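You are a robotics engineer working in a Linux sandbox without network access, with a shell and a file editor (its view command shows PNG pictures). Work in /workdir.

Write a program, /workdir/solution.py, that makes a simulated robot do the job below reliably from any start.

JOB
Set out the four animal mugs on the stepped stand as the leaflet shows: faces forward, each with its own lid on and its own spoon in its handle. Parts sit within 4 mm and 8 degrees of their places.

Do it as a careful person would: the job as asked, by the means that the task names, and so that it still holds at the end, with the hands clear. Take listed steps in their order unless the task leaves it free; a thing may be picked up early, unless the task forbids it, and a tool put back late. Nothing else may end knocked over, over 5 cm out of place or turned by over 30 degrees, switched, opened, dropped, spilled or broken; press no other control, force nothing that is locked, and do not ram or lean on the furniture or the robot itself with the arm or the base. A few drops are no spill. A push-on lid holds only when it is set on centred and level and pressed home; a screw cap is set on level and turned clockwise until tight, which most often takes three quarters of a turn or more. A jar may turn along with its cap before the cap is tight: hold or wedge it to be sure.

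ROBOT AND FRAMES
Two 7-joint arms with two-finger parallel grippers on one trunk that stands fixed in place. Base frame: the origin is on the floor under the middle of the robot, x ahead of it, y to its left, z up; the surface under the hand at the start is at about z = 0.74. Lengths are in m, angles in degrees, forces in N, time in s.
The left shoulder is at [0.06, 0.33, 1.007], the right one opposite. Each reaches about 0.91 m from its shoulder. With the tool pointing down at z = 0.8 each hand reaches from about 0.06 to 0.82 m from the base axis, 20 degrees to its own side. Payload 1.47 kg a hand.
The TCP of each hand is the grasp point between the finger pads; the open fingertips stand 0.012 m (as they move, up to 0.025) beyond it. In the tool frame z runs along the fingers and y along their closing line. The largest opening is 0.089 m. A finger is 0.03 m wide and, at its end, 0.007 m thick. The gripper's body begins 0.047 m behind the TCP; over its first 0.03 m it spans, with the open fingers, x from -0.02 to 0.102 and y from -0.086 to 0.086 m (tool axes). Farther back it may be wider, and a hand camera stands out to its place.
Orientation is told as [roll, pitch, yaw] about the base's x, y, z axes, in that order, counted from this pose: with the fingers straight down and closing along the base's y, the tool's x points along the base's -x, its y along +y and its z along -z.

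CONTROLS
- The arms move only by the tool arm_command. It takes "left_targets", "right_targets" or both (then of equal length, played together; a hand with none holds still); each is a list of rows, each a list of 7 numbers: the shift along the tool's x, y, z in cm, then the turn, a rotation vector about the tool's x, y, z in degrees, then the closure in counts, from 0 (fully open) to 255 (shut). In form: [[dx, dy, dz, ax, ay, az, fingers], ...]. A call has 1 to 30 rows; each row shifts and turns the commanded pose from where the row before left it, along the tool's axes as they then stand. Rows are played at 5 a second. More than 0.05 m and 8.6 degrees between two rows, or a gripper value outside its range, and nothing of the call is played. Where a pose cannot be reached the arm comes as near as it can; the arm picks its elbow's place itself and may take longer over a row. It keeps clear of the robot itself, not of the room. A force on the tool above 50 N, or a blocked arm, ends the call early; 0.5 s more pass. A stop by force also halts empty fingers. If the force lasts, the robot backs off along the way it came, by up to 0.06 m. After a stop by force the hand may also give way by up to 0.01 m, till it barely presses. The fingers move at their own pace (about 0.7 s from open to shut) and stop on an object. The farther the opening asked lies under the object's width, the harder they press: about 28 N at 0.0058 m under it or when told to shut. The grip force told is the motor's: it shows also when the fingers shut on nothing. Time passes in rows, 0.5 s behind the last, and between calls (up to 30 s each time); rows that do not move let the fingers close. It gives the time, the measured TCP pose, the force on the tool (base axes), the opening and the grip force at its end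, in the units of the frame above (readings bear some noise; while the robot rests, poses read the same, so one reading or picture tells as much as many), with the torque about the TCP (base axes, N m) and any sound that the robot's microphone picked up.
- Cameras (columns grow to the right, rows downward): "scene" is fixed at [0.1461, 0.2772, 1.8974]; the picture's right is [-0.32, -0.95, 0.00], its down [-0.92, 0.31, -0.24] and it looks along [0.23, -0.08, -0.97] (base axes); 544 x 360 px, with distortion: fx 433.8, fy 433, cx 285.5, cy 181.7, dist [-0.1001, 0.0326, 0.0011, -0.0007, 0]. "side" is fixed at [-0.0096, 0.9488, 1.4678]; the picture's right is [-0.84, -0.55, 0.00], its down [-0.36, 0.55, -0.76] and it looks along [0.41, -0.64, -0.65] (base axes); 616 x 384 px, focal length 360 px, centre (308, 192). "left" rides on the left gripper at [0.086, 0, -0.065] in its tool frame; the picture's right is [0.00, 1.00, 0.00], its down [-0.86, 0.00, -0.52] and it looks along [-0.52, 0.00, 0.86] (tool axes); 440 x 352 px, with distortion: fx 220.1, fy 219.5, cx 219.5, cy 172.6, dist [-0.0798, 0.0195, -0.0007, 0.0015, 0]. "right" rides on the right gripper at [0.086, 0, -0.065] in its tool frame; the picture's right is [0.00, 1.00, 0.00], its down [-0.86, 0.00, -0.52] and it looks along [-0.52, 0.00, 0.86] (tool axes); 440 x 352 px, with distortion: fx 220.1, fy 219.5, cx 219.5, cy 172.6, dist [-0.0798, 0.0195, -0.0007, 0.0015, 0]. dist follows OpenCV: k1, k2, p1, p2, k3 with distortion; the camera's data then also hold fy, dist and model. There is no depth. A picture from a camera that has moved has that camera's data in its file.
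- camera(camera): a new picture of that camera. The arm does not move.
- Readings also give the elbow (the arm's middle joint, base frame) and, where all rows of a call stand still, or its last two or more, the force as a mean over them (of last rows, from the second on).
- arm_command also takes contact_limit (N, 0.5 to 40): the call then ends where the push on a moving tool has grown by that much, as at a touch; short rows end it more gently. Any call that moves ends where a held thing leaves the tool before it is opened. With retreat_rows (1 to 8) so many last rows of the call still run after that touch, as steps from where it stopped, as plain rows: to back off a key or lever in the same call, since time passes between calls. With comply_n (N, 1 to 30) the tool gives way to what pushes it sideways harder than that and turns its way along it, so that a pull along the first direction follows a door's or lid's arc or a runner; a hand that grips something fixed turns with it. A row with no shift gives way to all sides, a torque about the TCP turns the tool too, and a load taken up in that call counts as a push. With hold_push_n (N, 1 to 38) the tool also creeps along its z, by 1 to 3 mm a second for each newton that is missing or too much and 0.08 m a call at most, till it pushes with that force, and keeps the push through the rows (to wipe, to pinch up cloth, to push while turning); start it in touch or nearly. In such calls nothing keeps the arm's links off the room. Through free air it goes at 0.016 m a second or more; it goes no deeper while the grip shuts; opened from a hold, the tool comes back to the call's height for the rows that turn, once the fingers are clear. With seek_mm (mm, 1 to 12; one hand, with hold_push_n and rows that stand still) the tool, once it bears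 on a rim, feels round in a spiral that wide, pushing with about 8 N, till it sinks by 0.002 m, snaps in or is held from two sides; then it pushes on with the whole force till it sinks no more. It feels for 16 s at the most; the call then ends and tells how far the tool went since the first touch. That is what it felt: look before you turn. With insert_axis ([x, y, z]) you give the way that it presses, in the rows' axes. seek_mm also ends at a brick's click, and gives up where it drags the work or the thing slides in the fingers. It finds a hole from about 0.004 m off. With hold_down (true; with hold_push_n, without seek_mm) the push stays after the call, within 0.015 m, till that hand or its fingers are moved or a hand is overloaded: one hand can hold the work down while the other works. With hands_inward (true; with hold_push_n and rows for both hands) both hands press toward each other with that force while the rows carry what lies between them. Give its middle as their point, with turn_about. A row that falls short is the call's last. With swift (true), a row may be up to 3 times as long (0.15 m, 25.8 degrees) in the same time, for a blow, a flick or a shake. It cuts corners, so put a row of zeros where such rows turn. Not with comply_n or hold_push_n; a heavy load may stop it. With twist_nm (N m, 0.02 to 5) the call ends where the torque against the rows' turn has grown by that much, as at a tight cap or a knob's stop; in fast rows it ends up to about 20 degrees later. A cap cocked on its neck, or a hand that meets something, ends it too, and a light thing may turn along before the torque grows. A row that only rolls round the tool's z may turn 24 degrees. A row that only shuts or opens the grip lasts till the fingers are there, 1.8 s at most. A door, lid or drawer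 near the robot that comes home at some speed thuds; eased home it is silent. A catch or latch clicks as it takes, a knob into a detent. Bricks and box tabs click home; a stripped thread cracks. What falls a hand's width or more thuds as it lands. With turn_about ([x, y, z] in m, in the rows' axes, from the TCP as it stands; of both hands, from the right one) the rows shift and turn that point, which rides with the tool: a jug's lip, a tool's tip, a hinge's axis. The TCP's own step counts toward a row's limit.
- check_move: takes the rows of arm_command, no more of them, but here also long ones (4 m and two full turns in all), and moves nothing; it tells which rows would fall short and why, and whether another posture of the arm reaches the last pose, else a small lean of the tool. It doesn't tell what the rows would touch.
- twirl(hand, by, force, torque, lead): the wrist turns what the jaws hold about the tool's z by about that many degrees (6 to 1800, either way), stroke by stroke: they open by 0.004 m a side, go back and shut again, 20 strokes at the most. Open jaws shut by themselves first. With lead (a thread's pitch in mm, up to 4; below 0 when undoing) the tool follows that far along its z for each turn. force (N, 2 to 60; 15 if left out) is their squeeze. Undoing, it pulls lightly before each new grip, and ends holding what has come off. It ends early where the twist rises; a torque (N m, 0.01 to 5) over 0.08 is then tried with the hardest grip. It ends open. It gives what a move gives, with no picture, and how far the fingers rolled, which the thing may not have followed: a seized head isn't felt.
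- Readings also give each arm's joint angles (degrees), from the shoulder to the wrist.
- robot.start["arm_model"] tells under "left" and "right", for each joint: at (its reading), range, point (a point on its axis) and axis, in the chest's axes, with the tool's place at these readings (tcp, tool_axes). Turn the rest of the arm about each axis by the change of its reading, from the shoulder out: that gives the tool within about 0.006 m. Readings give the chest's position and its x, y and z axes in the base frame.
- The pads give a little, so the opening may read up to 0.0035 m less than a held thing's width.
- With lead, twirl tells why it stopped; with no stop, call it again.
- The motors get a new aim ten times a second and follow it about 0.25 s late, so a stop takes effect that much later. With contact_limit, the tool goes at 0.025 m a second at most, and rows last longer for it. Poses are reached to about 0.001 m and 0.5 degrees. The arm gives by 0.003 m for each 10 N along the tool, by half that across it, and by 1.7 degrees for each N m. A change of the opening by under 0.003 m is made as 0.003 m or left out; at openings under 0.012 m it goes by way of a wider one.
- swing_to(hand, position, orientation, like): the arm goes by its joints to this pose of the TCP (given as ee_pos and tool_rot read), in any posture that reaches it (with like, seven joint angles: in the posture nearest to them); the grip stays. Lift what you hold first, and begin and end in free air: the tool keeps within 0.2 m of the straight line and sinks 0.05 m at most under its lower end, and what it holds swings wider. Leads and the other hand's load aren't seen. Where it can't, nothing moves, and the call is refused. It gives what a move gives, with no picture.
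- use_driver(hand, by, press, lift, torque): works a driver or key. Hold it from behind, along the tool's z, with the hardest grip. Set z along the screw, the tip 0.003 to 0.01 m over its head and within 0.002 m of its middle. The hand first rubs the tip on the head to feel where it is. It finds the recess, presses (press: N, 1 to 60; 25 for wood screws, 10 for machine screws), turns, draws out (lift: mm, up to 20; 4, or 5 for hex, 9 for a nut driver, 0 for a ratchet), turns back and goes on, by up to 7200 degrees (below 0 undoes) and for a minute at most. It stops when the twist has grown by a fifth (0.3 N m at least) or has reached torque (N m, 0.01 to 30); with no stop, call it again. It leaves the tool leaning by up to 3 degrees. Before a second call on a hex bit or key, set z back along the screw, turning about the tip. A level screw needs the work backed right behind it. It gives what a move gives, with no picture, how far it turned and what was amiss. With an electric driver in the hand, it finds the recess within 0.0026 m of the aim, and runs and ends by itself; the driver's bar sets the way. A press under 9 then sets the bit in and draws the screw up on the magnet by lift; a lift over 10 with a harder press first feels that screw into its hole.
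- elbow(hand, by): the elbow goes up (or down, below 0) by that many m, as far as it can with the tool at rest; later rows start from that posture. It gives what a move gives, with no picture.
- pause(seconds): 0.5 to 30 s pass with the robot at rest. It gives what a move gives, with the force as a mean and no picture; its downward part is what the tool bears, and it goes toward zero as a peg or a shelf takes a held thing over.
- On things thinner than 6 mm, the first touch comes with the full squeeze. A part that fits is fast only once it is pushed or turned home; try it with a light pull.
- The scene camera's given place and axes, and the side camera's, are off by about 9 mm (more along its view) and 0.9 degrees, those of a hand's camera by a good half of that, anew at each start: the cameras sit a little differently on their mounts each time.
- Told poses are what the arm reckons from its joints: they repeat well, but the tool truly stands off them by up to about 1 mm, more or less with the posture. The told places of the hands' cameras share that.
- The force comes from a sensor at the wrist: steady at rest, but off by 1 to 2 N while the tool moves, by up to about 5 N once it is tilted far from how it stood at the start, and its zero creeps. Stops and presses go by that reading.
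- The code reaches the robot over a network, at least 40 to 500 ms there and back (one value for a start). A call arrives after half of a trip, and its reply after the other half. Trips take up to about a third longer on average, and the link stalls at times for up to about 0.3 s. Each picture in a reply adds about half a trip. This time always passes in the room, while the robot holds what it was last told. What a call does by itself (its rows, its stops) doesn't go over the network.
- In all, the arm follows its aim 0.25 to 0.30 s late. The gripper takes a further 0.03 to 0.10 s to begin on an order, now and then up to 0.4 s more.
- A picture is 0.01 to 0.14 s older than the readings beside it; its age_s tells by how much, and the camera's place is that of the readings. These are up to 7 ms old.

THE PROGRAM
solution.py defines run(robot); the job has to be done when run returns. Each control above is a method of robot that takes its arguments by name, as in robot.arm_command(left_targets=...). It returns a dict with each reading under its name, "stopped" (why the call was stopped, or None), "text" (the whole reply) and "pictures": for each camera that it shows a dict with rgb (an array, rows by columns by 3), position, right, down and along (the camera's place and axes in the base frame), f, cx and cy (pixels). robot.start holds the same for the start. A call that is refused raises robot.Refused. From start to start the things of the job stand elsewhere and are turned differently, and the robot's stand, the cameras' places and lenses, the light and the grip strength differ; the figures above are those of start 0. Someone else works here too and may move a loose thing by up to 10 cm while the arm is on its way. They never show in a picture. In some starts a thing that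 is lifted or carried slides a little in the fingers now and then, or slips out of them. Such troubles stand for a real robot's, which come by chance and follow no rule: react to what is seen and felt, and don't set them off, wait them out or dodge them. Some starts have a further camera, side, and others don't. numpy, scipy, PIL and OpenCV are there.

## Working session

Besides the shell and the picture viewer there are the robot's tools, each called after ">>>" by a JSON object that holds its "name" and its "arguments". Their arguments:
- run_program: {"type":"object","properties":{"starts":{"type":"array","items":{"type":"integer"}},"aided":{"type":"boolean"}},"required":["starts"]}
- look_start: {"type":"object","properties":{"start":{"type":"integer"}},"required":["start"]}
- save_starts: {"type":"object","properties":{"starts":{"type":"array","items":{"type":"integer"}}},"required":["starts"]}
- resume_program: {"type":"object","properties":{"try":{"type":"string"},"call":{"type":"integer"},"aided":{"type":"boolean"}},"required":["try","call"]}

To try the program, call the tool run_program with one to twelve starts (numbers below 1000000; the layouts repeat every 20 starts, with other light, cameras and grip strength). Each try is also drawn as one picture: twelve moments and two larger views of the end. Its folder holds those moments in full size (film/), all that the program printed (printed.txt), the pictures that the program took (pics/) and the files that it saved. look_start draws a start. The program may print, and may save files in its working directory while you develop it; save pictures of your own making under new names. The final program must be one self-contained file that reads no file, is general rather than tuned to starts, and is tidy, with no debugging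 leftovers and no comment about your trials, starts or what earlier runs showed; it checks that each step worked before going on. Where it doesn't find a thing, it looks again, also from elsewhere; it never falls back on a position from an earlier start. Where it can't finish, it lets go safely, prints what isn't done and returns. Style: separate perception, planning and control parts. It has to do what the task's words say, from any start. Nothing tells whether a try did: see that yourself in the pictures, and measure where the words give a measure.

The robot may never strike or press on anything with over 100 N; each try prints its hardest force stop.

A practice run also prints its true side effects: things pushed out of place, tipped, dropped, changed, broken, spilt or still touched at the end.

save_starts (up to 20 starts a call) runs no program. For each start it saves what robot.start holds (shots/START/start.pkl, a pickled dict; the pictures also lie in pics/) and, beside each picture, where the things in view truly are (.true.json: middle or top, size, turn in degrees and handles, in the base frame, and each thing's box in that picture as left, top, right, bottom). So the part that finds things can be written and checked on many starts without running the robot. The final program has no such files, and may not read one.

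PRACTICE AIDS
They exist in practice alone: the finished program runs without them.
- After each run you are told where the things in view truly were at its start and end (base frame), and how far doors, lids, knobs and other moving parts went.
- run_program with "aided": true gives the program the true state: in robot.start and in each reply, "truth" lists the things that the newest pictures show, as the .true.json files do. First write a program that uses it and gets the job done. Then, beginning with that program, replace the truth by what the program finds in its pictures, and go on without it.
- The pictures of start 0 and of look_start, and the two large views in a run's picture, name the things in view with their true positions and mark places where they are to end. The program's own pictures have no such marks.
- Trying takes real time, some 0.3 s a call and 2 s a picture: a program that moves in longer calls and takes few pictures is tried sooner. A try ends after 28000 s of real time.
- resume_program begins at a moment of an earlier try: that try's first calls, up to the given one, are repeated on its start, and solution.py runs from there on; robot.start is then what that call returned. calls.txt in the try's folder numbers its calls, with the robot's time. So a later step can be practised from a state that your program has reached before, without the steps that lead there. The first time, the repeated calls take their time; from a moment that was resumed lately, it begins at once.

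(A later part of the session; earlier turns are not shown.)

```bash
cd /workdir && cat build.sh && cat src/a_geometry.py src/b_perception.py
```

```text
#!/bin/bash
cd /workdir
cat src/a_geometry.py src/b_perception.py src/c_planning.py src/d_control.py src/e_job.py > final.py
if [ "$1" = final ]; then cp final.py solution.py; else cat final.py truthworld.py dev_wrap.py $2 > solution.py; fi
python -m py_compile solution.py && wc -l solution.py
"""Set out four animal mugs, with their lids and spoons, on the stepped stand.

Parts: geometry (poses, shapes, the display), perception (models fitted to the
hand cameras' pictures), planning (reach, clearance, grasps), control (the
hands) and the job that ties them together. Units are metres and radians.
"""
import collections
import contextlib
import functools
import itertools
from dataclasses import dataclass, field

import cv2
import numpy as np
from scipy.ndimage import gaussian_filter1d
from scipy.optimize import linear_sum_assignment
from scipy.spatial import ConvexHull
from scipy.spatial.transform import Rotation

# =============================================================================
# Geometry
# =============================================================================

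DEG = np.pi / 180
UP = np.array([0.0, 0.0, 1.0])


def shift(x=0.0, y=0.0, z=0.0):
    pose = np.eye(4)
    pose[:3, 3] = x, y, z
    return pose


def turn(x=0.0, y=0.0, z=0.0):
    """The pose that turns by the given rotation vector."""
    pose = np.eye(4)
    pose[:3, :3] = cv2.Rodrigues(np.array([x, y, z], float))[0]
    return pose


def upright(x, y, z, yaw):
    return shift(x, y, z) @ turn(z=yaw)


def nudge(step):
    """The pose of a six-vector: shift, then rotation vector."""
    return shift(*step[:3]) @ turn(*step[3:])


def inverse(pose):
    return np.linalg.inv(pose)


def carry(pose, points):
    """Points given in the frame of a pose (or of a stack of poses), in its parent frame."""
    return points @ np.swapaxes(pose[..., :3, :3], -1, -2) + (
        pose[..., None, :3, 3] if np.ndim(points) > 1 else pose[..., :3, 3])


def rotvec_of(pose):
    return Rotation.from_matrix(pose[..., :3, :3]).as_rotvec()


def yaw_of(pose):
    return np.arctan2(pose[1, 0] - pose[0, 1], pose[0, 0] + pose[1, 1])


def tilt_of(pose):
    return np.arccos(np.clip(pose[2, 2], -1, 1))


def apart(a, b):
    """Distance and angle between two poses."""
    between = inverse(a) @ b
    return np.linalg.norm(between[:3, 3]), np.linalg.norm(rotvec_of(between))


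def level_error(goal, pose, arm=0.0):
    """How far a pose is off a goal sideways, at its origin or at the end of an arm along its x."""
    points = np.array([[0, 0, 0], [arm, 0, 0]])
    return np.linalg.norm((carry(inverse(goal) @ pose, points) - points)[:, :2], axis=1).max()


def blend(a, b, fractions):
    """Poses on the straight way from a to b."""
    axis = rotvec_of(inverse(a) @ b)
    return np.array([shift(*(f * (b - a)[:3, 3])) @ a @ turn(*(f * axis)) for f in fractions])


def wrap(angle):
    return (angle + np.pi) % (2 * np.pi) - np.pi


def unit(vectors):
    return vectors / np.maximum(np.linalg.norm(vectors, axis=-1, keepdims=True), 1e-12)


def grid(*axes):
    return np.stack(np.meshgrid(*axes, indexing="ij"), -1).reshape(-1, len(axes))


def circle(x, y, z, radius, count):
    angles = np.arange(count) * 2 * np.pi / count
    return np.c_[x + radius * np.cos(angles), y + radius * np.sin(angles), np.full(count, z)]


# A part's frame has its origin under its middle, x to the viewer's right (where
# the handle is) and its face toward -y. The stand's frame is laid out alike.
TABLE = 0.74
PART_KINDS = ("mug", "lid", "spoon")
ANIMALS = ("frog", "bunny", "koala", "fox")  # in the leaflet's order: upper step first
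LOW_STEP, HIGH_STEP = 0.024, 0.062
RINGS = {"bunny": (-0.095, 0.060, HIGH_STEP), "frog": (0.060, 0.060, HIGH_STEP),
         "fox": (-0.095, -0.055, LOW_STEP), "koala": (0.060, -0.055, LOW_STEP)}
RING_RADII = (0.036, 0.0425)
STAND_HALF, RISER = (0.1498, 0.1148), 0.0052  # the riser is where the upper step begins
STEP_EDGES = (0.0225, 0.0606)  # the heights at which the steps' bevelled edges show
MUG_HEIGHT, MUG_RADIUS, MUG_BORE = 0.072, 0.037, 0.033
TUBE_X, TUBE_TOP, TUBE_RADIUS, TUBE_BORE = 0.064, 0.068, 0.0085, 0.0042
LID_RADIUS, LID_EDGE, LID_SEAT = 0.039, 0.0107, 0.065
KNOB_RADIUS, KNOB_TOP = 0.0085, 0.037
SPOON_LENGTH, SPOON_SEAT, SPOON_LEAN = 0.110, 0.020, 1.7 * DEG  # it leans so in the block
SOCKET_FLOOR, SOCKET_TOP, SOCKETS = 0.008, 0.036, (-0.078, -0.026, 0.026, 0.078)
LEAFLET_SIZE, LEAFLET_LEAN = (0.42, 0.305), 29.8 * DEG
CARTON_SIZE = (0.26, 0.17, 0.12)
NEAT = 0.5  # the share of the allowed error up to which a part is left as it is

# While a part lies on its side, a thing of another kind stands in for it. That thing's frame is level, with y from
# the part's foot to its top. FALLEN gives the part's own kind, and its pose in that frame.
SPOON_LAID = shift(0, -SPOON_LENGTH / 2, 0.0035) @ turn(x=-90 * DEG)
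MUG_LAID = shift(0, -MUG_HEIGHT / 2, MUG_RADIUS) @ turn(x=-90 * DEG)
MUG_ROLL = np.arcsin((MUG_RADIUS - TUBE_RADIUS) / TUBE_X)  # it rolls until it rests on its handle
FALLEN = {"lying spoon": ("spoon", SPOON_LAID), "face-up mug": ("mug", MUG_LAID @ turn(z=MUG_ROLL)),
          "face-down mug": ("mug", MUG_LAID @ turn(z=np.pi - MUG_ROLL))}


def slab(x, y, z, rounding=0.0, frame=np.eye(4)):
    """A solid over the given spans whose upright edges are rounded."""
    spans = np.array([x, y, z], float)
    return frame @ shift(*spans.mean(1)), np.diff(spans)[:, 0] / 2, rounding


def drum(radius, z, x=0.0):
    return slab((x - radius, x + radius), (-radius, radius), z, radius)


SOLIDS = {
    "mug": [drum(MUG_RADIUS, (0, MUG_HEIGHT)),
            slab((0.03, TUBE_X + TUBE_RADIUS), (-TUBE_RADIUS, TUBE_RADIUS), (0.01, TUBE_TOP), 0.008)],
    "lid": [drum(LID_RADIUS, (0.006, 0.015)), drum(KNOB_RADIUS, (0, KNOB_TOP)),
            slab((0.02, 0.04), (-0.005, 0.005), (0.012, 0.042), 0.004),
            slab((-0.04, -0.02), (-0.005, 0.005), (0.012, 0.042), 0.004)],
    "spoon": [drum(0.0035, (0, 0.08)), slab((-0.012, 0.012), (-0.004, 0.004), (0.075, SPOON_LENGTH))],
    "stand": [slab((-0.15, 0.15), (-0.115, 0.115), (0, LOW_STEP)),
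              slab((-0.15, 0.15), (0.005, 0.115), (0, HIGH_STEP))],
    "block": [slab((-0.105, 0.105), (-0.028, 0.028), (0, 0.014)),
              slab((-0.09, 0.09), (-0.012, 0.012), (0, SOCKET_TOP), 0.012)],
    "leaflet": [slab((-0.215, 0.215), (-0.005, 0.2), (0, LEAFLET_SIZE[1]), 0, turn(x=-LEAFLET_LEAN))],
    "carton": [slab((-0.135, 0.135), (0, CARTON_SIZE[1]), (0, CARTON_SIZE[2]))],
    "arm base": [drum(0.075, (-0.27, -0.06)), drum(0.12, (-0.06, 0.3))],
}
SOLIDS.update({kind: [(laid @ frame, half, rounding) for frame, half, rounding in SOLIDS[sort]]
               for kind, (sort, laid) in FALLEN.items()})


def clearance(points, things, table=True):
    """For each set of points (the last but one axis), its distance from the things and the table."""
    gap = np.minimum(points[..., 2] - TABLE if table else np.ones(points.shape[:-1]), 0.06)
    for thing in things:
        for frame, half, rounding in SOLIDS[thing.kind]:
            pose = thing.pose @ frame
            near = ((points - pose[:3, 3]) ** 2).sum(-1) < (np.linalg.norm(half) + 0.06) ** 2
            over = np.abs((points[near] - pose[:3, 3]) @ pose[:3, :3]) - half
            flat = over[:, :2] + rounding
            flat = np.linalg.norm(np.maximum(flat, 0), axis=1) + np.minimum(flat.max(1), 0) - rounding
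            both = np.c_[flat, over[:, 2]]
            gap[near] = np.minimum(gap[near], np.linalg.norm(np.maximum(both, 0), axis=1)
                                   + np.minimum(both.max(1), 0))
    return gap.min(-1)


@dataclass(eq=False)
class Thing:
    kind: str
    animal: str = None
    pose: np.ndarray = None  # None while its place is unknown

    @property
    def sort(self):
        """Its kind, whether it stands or lies."""
        return FALLEN[self.kind][0] if self.kind in FALLEN else self.kind

    def __str__(self):
        return f"{self.animal} {self.kind}" if self.animal else self.kind


class World:
    """What is known of the things on the table."""

    def __init__(self, shoulders):
        self.shoulders = np.array(shoulders)
        self.parts = [Thing(kind, animal) for kind in PART_KINDS for animal in ANIMALS]
        self.stand, self.block = Thing("stand"), Thing("block")
        self.leaflet, self.carton = Thing("leaflet"), Thing("carton")
        self.things = self.parts + [self.stand, self.block, self.leaflet, self.carton]
        self.things += [Thing(kind, animal) for kind in FALLEN for animal in ANIMALS]
        self.things += [Thing("arm base", pose=shift(*shoulder)) for shoulder in shoulders]

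    def part(self, kind, animal):
        return next(t for t in self.things if (t.kind, t.animal) == (kind, animal))

    def known(self, without=()):
        return [t for t in self.things if t.pose is not None and t not in without]

    def missing(self):
        """The things whose place is unknown. A part's is known if it stands or lies somewhere."""
        found = {(t.sort, t.animal) for t in self.known()}
        return [t for t in self.things if (t.sort, t.animal) not in found]

    def stand_in(self, part):
        """The thing that stands in for a part that has fallen over."""
        return next(t for t in self.known() if (t.sort, t.animal) == (part.kind, part.animal))

    def base_of(self, part):
        """The thing that a part is set on."""
        return self.stand if part.kind == "mug" else self.part("mug", part.animal)

    def goal_of(self, part):
        seat = {"mug": RINGS[part.animal], "lid": (0, 0, LID_SEAT), "spoon": (TUBE_X, 0, SPOON_SEAT)}
        return self.base_of(part).pose @ shift(*seat[part.kind])

    def misfit(self, part):
        """How far a part is from its place, as a share of what is allowed; a mug's handle counts too."""
        if part.pose is None or self.base_of(part).pose is None:
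            return np.inf
        goal = self.goal_of(part)
        off = np.hypot(level_error(goal, part.pose, TUBE_X * (part.kind == "mug")), (part.pose - goal)[2, 3])
        return max(off / 0.004, abs(yaw_of(inverse(goal) @ part.pose)) / (8 * DEG))

    def support(self, part, pose):
        """The thing on or in which a part at a pose rests; None for the table."""
        for thing in self.known([part]):
            if thing.kind in ("mug", "block", "stand") and thing.kind != part.kind and clearance(
                    pose[None, :3, 3], [thing], table=False) < 0.006:
                return thing
        return None

    def on_display(self, thing):
        """Whether a thing rests on the stand, or on a mug that does."""
        holder = self.support(thing, thing.pose) if thing.animal else None
        return holder is not None and (holder is self.stand or self.on_display(holder))

    def riders(self, thing):
        return [p for p in self.parts if p.pose is not None and self.support(p, p.pose) is thing]

    def empty_handles(self):
        """The poses that a spoon would have in the handles that hold none."""
        return [mug.pose @ shift(TUBE_X, 0, SPOON_SEAT) for mug in self.known()
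                if mug.kind == "mug" and all(rider.kind != "spoon" for rider in self.riders(mug))]

    def empty_sockets(self):
        """The poses that a spoon would have in the block's sockets that hold none."""
        seats = [self.block.pose @ shift(x, 0, SOCKET_FLOOR) for x in SOCKETS if self.block.pose is not None]
        return [seat for seat in seats if all(apart(seat, spoon.pose)[0] > 0.02 for spoon in self.riders(self.block))]

    def move(self, thing, pose):
        """Corrects the pose of a thing, together with what rests on it."""
        for rider in self.riders(thing):
            self.move(rider, pose @ inverse(thing.pose) @ rider.pose)
        thing.pose = pose


class Setback(Exception):
    """A step did not work out; the job looks again and makes a new plan."""


class Refusal(Setback):
    """The robot refused a move, so nothing moved."""


class Astray(Setback):
    """A thing does not seem to be where it was believed to be; it is to be sought near there, or near a pose."""

    def __init__(self, thing, near=None):
        super().__init__(f"the {thing} is not where it was")
        self.thing, self.spot = thing, (thing.pose if near is None else near)[:2, 3]


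# The hand. FINGERS_DOWN is the tool's orientation at roll, pitch and yaw zero.
FINGERS_DOWN = np.diag([-1.0, 1.0, -1.0, 1.0])
CAMERA_TILT = 31.1 * DEG
CAMERA_ON_TOOL = shift(0.086, 0, -0.065) @ turn(y=-CAMERA_TILT) @ turn(z=90 * DEG)
WIDE_OPEN = 0.0889
ARM_REACH = 0.8  # over the table, from a shoulder


def tip_reach(opening):
    """How far the fingertips stand beyond the TCP; they swing out as they close."""
    return np.sqrt(0.055 ** 2 - (0.035465 - (WIDE_OPEN - opening) / 2) ** 2) - 0.030039


# A finger's cross-section: outward from its pad and along the tool from its tip.
FINGER_OUTLINE = [(0, 0), (0.007, 0), (0, -0.012), (0.008, -0.012), (0, -0.024), (0.011, -0.024), (0, -0.037),
                  (0.014, -0.035), (0.023, -0.043), (0.032, -0.051), (0.042, -0.059), (0.042, -0.075),
                  (0.016, -0.055)]


def finger_points(opening, side, section=FINGER_OUTLINE):
    return np.array([(x, side * (opening / 2 + y), tip_reach(opening) + z)
                     for y, z in section for x in (-0.015, -0.005, 0.005, 0.015)])


# =============================================================================
# Perception
# =============================================================================

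def ramp(values, low, high):
    return np.clip((values - low) / (high - low), 0, 1)


def sample(image, pixels):
    """The image's values at an array of rows of pixel positions; zero outside it."""
    return cv2.remap(image, pixels.astype(np.float32), None, cv2.INTER_LINEAR)


class Camera:
    """What a hand camera's pictures share: how it sits on its mount, and its colour cast."""

    def __init__(self):
        self.mount = np.eye(4)
        self.calibrated = False
        self.wood = None  # the table's chroma


class View:
    """A picture without lens distortion, with maps of its tints and edges."""
    BORDER = 16

    def __init__(self, camera, picture, tool, opening):
        self.camera = camera
        self.told = shift(*picture["position"])
        axes = np.array([picture["right"], picture["down"], picture["along"]]).T
        self.told[:3, :3] = Rotation.from_matrix(axes).as_matrix()
        self.focal = picture["f"]
        self.centre = np.array([picture["cx"], picture["cy"]]) + self.BORDER
        lens = [[picture["f"], 0, picture["cx"]], [0, picture.get("fy", picture["f"]), picture["cy"]], [0, 0, 1]]
        self.lens = np.array([[self.focal, 0, self.centre[0]], [0, self.focal, self.centre[1]], [0, 0, 1]])
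        rows, columns = picture["rgb"].shape[:2]
        u, v = cv2.initUndistortRectifyMap(np.array(lens), np.array(picture.get("dist", np.zeros(5))), None, self.lens,
< truncated lines 356-858 >
... view in views)
        if thing.kind == "mug" and self.lacks_handle(views, thing):
            return False
        return self.match(views, thing, 0.003) > self.LEAST_MATCH[thing.kind] or any(
            self.shows(views, rider) for rider in self.world.riders(thing) if rider.kind != "spoon")

    def lacks_handle(self, views, mug):
        """Whether the views that show the place of a mug's handle well enough show no handle there."""
        merits = [handle_merit([view], mug, self.world.known(), span=0.002) for view in views]
        return max((merit for merit in merits if merit is not None), default=1.0) < self.LEAST_MATCH["handle"]

    def turn_to_handle(self, views, mug):
        """Turns a mug about its axis if its handle clearly shows at another side; tells whether it did."""
        others, angles = self.world.known(), np.arange(3, 360, 3) * DEG
        least = 0.2 + max(handle_merit(views, mug, others) or 0, 0.15)
        if least > 0.75:
            return False
        merits = [handle_merit(views, mug, others, angle) or 0 for angle in angles]
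        if max(merits) > least:
            mug.pose = mug.pose @ turn(z=angles[np.argmax(merits)])
        return max(merits) > least

    def belies(self, view, thing):
        """Whether a view shows enough of a thing's place to tell that it is not there."""
        return len(outline(view, thing, self.world.known())[0]) > 40 and self.match([view], thing, 0.003) < 0.16

    def refine(self, views, thing, doubts, span, turns):
        """Fits a standing thing within a span of its believed pose, turned by one of the turns; gives its match."""
        views, others = best_views(views, thing, 5), self.world.known()
        if not views:
            return 0.0
        step = max(0.001, min(apart(view.pose, thing.pose)[0] / view.focal for view in views))
        offsets = grid(*(spread(min(span, 3 * doubt), step) for doubt in doubts[:2]), [0]) @ thing.pose[:3, :3].T
        if thing.kind == "lid":
            align(views, thing, others, offsets, [0], doubts[0])
            fit(views, {thing: UNTURNED}, others, reaches=(2,))
            offsets = np.zeros((1, 3))
        align(views, thing, others, offsets, turns if doubts[5] > DEG else [0], doubts[0])
        fit(views, {thing: doubts}, others)
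        return self.match(views, thing)

    def register(self, views, thing):
        """For a thing on display, shifts the display to where the views show the stand: their errors then cancel."""
        if self.world.on_display(thing):
            self.measure(views, self.world.stand, UNTURNED)

    def measure(self, views, thing, doubts=STANDING):
        """Corrects the pose of a standing thing; tells whether it is there."""
        self.register(views, thing)
        before = thing.pose
        self.refine(views, thing, doubts, 0.006, range(-12, 13, 3))
        if thing.kind == "mug" and doubts is STANDING and self.turn_to_handle(best_views(views, thing, 3), thing):
            self.refine(views, thing, doubts, 0.003, range(-3, 4))
        found, after, thing.pose = self.shows(views, thing), thing.pose, before
        if found:
            self.world.move(thing, after)
        return found

    def measure_mouth(self, view, mug):
        """Corrects the place of a mug by its handle's mouth, which a lid does not hide."""
        self.register([view], mug)
        mouth = Thing("mouth", mug.animal, mug.pose)
        fit([view], {mouth: UNTURNED}, self.world.known([mug]), reaches=(3, 2, 1.5, 1.5))
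        self.world.move(mug, mouth.pose)

    def measure_nudge(self, views, mug, spoon):
        """Corrects the pose of a mug that a spoon may have turned or shifted on its way in."""
        self.register(views, mug)
        handle, others = Thing("filled handle", mug.animal, mug.pose), self.world.known([mug, spoon])
        align(views, handle, others, spread(0.004, 0.001)[:, None] * mug.pose[:3, 0], range(-8, 9))
        fit(views, {handle: NUDGED}, others)
        self.world.move(mug, handle.pose)

    def recognise(self, views, thing):
        """Whether the thing is still there; one that stands bare and free is measured too."""
        if thing.kind in ("spoon", "stand") or (thing.kind == "mug" and self.world.riders(thing)):
            return self.shows(views, thing)
        return self.measure(views, thing)

    def fit_held(self, view, part, tool, span=0.005):
        """Fits a held part around its believed pose; a mug or a lid is sought up to a span across the pads."""
        others, pivot = self.world.known(), carry(inverse(part.pose), tool[:3, 3])
        if part.kind in ("mug", "lid"):
            offsets = grid(spread(span, 0.001), spread(0.001, 0.001), spread(0.016, 0.001)) @ tool[:3, :3].T
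            align([view], part, others, offsets, range(-9, 10, 3))
            fit([view], {part: HELD}, others, reaches=(5, 4, 3, 2, 1.5), pivot=pivot)
        else:
            doubts = HELD_EDGE_ON if part.kind == "spoon" else HELD
            fit([view], {part: doubts}, others, reaches=(4, 3, 2, 1.5), pivot=pivot)

    def measure_held(self, view, part, tool):
        """Corrects the pose of a held part, which may have slid between the pads, a mug as far as their ends."""
        found = [(self.LEAST_MATCH[part.kind], part.pose)]
        for slid, span in ((0, 0.005), (0.017, 0.015))[:2 if part.kind == "mug" else 1]:
            part.pose = shift(*(slid * tool[:3, 2])) @ found[0][1]
            self.fit_held(view, part, tool, span)
            if part.kind == "mug" and self.turn_to_handle([view], part):
                self.fit_held(view, part, tool)
            found.append((self.match([view], part), part.pose))
            if found[-1][0] > 0.48:
                break
        part.pose = max(found, key=lambda pair: pair[0])[1]

    def choose(self, views, thing, peaks, span=0.01, least=0.3):
        """Gives the thing the pose, out of those that its tints suggest, that fits best, if any does; and its merit."""
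        found, turns = [(least, None)], range(0, 180, 4) if thing.kind == "lid" else range(-12, 13, 2)
        peaks = sorted(peaks, key=lambda peak: -peak[0])[:6]
        for score, thing.pose in peaks:
            if score > 0.6 * peaks[0][0]:
                match = self.refine(views, thing, STANDING, span, turns)
                if match > 0.6 * self.LEAST_MATCH.get(thing.kind, 0) and (
                        not thing.animal or self.shows(best_views(views, thing, 5), thing)):
                    found.append((np.sqrt(match * min(score, 1)), thing.pose))
        merit, thing.pose = max(found, key=lambda pair: pair[0])
        return 0.0 if thing.pose is None else merit

    def on_table(self, chart, margin):
        mask = np.zeros(chart.spots.shape[:2], np.uint8)
        cv2.fillConvexPoly(mask, ((self.table - chart.low) / chart.CELL).round().astype(np.int32), 1)
        return cv2.distanceTransform(mask, cv2.DIST_L2, 3) * chart.CELL > margin

    def room(self, chart, thing, level):
        """The spots within the arms' reach where a thing could rest at a level without being inside another."""
        points, others = np.insert(chart.spots, 2, level, axis=2)[:, :, None], self.world.known([thing])
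        near = np.linalg.norm(points[..., :2] - self.world.shoulders[:, :2], axis=3).min(2) < ARM_REACH
        borne = self.on_table(chart, 0.01) if level == TABLE else clearance(points, others, table=False) < 0.003
        return near & borne & (clearance(points + 0.03 * UP, others, table=False) > 0.022)

    def find_table(self, views):
        chart = Chart(views)
        wood = cv2.morphologyEx((chart.layer("wood", TABLE) > 0.5).astype(np.uint8), cv2.MORPH_OPEN, np.ones((3, 3)))
        joined = cv2.morphologyEx(wood, cv2.MORPH_CLOSE, np.ones((9, 9)))
        count, labels, sizes, _ = cv2.connectedComponentsWithStats(joined)
        if count < 2:
            raise Setback("the table is not in sight")
        top = chart.spots[labels == 1 + np.argmax(sizes[1:, cv2.CC_STAT_AREA])]
        self.table = cv2.boxPoints(cv2.minAreaRect(top.astype(np.float32)))

    def find_stand(self, views):
        """Finds the stand, and by it roughly how cameras sit that are not calibrated yet."""
        stand, chart, yaws = self.world.stand, Chart(views), np.arange(0, 360, 4) * DEG
        cameras = [camera for camera in self.cameras.values() if not camera.calibrated]
        for _, stand.pose in chart.peaks(chart.scores(template_of("stand", None), yaws), yaws, 1,
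                                         allowed=self.on_table(chart, 0.08)):
            fit(views, {stand: STANDING}, cameras=cameras, reaches=(10, 8, 6, 4, 3, 2))
            if self.match(views, stand) < 0.25:
                stand.pose = None
                for camera in cameras:
                    camera.mount = np.eye(4)

    def find_backdrop(self, views, thing):
        """Finds the leaflet or the carton, which the hands have to keep clear of."""
        chart = Chart(views, masked=self.world.known())
        scores = chart.scores(template_of(thing.kind, None), self.FACING_ROBOT)
        self.choose(views, thing, chart.peaks(scores, self.FACING_ROBOT, 2, allowed=self.on_table(chart, 0.06)))

    def find_part(self, views, part, spot=None):
        """Finds a mug or a lid, anywhere or around a spot; gives the merit of its pose. A lid may be on its mug."""
        mug, lid = (self.world.part(kind, part.animal) for kind in ("mug", "lid"))
        chart = Chart(views, spot)
        rests = [(level, self.room(chart, part, level)) for level in (TABLE, TABLE + LOW_STEP, TABLE + HIGH_STEP)]
        if part is lid and mug.pose is not None:
            rests.append((mug.pose[2, 3] + LID_SEAT, np.linalg.norm(chart.spots - mug.pose[:2, 3], axis=2) < 0.008))
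        elif part is lid and spot is not None:
            rests += [(level + LID_SEAT, room) for level, room in rests]
        template, yaws = template_of(part.kind, part.animal), np.arange(0, 1 if part is lid else 360, 10) * DEG
        peaks = [peak for level, room in rests if room.any()
                 for peak in chart.peaks(chart.scores(template, yaws, level), yaws, 4, level, room)]
        if part is mug and lid.pose is not None and lid.pose[2, 3] > TABLE + HIGH_STEP + 0.001:
            peaks = [(1.0, lid.pose @ shift(z=-LID_SEAT) @ turn(z=yaw * DEG)) for yaw in (0, 180, -24, 24, 156, 204)]
        return self.choose(views, part, peaks)

    def find_spoons(self, views):
        """Finds the block by its row of spoons, and which spoon stands where in it."""
        block, spoons = self.world.block, [t for t in self.world.missing() if t.kind == "spoon"]
        chart = Chart(views, masked=self.world.known([block]))
        singles = [chart.scores(template_of("spoon", p.animal), [0], TABLE + SOCKET_FLOOR)[0] for p in spoons]
        sockets = grid(SOCKETS, [0], [0])

        def seating(pose):
            """For a block at a pose: each spoon, the socket that suits it best, and how well."""
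            cells = (carry(pose, sockets)[None, :, :2] - chart.low) / chart.CELL
            fits = np.array([sample(cv2.dilate(single, np.ones((3, 3))), cells)[0] for single in singles]).clip(0)
            return [(spoons[i], SOCKETS[j], fits[i, j]) for i, j in zip(*linear_sum_assignment(-np.sqrt(fits)))]

        if block.pose is None:
            any_spoon = np.sqrt(np.max(singles, axis=0).clip(0))
            scores = np.array([chart.gather(any_spoon, sockets, yaw) for yaw in self.FACING_ROBOT])
            peaks = [(np.mean([np.sqrt(seat[2]) for seat in seating(pose)]) ** 2, pose) for _, pose in chart.peaks(
                scores, self.FACING_ROBOT, 12, allowed=self.room(chart, block, TABLE))]
            if not self.choose(views, block, peaks, span=0.006, least=0.2):
                return
        for spoon, socket, score in seating(block.pose):
            spoon.pose = block.pose @ shift(socket, 0, SOCKET_FLOOR) @ turn(x=SPOON_LEAN)
            if score < 0.12 or not self.shows(views, spoon):
                spoon.pose = None

    def find_in_handles(self, views, spoon):
        for spoon.pose in self.world.empty_handles():
            if self.match(views, spoon, 0.002) > 2 * self.LEAST_MATCH["spoon"] and self.shows(views, spoon):
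                return
        spoon.pose = None

    def find_fallen_spoons(self, views, spot=None):
        """Finds missing spoons that lie flat on the table, anywhere or around a spot."""
        yaws = np.arange(0, 360, 10) * DEG
        for spoon in [thing for thing in self.world.missing() if thing.kind == "lying spoon"]:
            chart = Chart(views, spot, masked=self.world.known())
            scores = chart.scores(template_of(spoon.kind, spoon.animal), yaws)
            self.choose(views, spoon, chart.peaks(scores, yaws, 4, allowed=self.on_table(chart, 0.01)), least=0.4)

    def find_fallen_mugs(self, views, spot=None):
        """Finds missing mugs that lie on their side, anywhere or around a spot."""
        for mug in [thing for thing in self.world.missing() if thing.kind == "mug"]:
            found = []
            for lying in (self.world.part(kind, mug.animal) for kind in ("face-up mug", "face-down mug")):
                found.append((self.find_part(views, lying, spot), lying, lying.pose))
                lying.pose = None
            _, lying, lying.pose = max(found, key=lambda option: option[0])

    def find_missing(self, views, spot=None):
        """Looks in the views for whatever has no known place, anywhere or around a spot."""
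        world = self.world
        if self.table is None:
            self.find_table(views)
        if world.stand.pose is None:
            self.find_stand(views)
        for thing in (world.leaflet, world.carton):
            if thing.pose is None:
                self.find_backdrop(views, thing)
        for kind, animal in itertools.product(("lid", "mug"), ("frog", "bunny", "fox", "koala")):
            if world.part(kind, animal) in world.missing():
                self.find_part(views, world.part(kind, animal), spot)
        for thing in world.missing():
            if thing.kind == "spoon" and world.block.pose is not None:
                self.find_in_handles(views, thing)
        if any(thing.kind == "spoon" for thing in world.missing()):
            self.find_spoons(views)

    def calibrate(self, views):
        """Fits the cameras' mounts together with the things that have clear edges, and drops what does not fit."""
        world = self.world
        things = [t for t in world.known() if t.kind in ("stand", "mug", "lid")]
        fit(views, {t: STANDING for t in things}, world.known(), list(self.cameras.values()),
            reaches=(5, 3, 2, 1.5, 1.5))
        for camera in self.cameras.values():
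            camera.calibrated = True
        for thing in things:
            if thing.animal and not self.shows(best_views(views, thing, 5), thing):
                thing.pose = None
        if world.block.pose is not None:
            self.measure(views, world.block)
```

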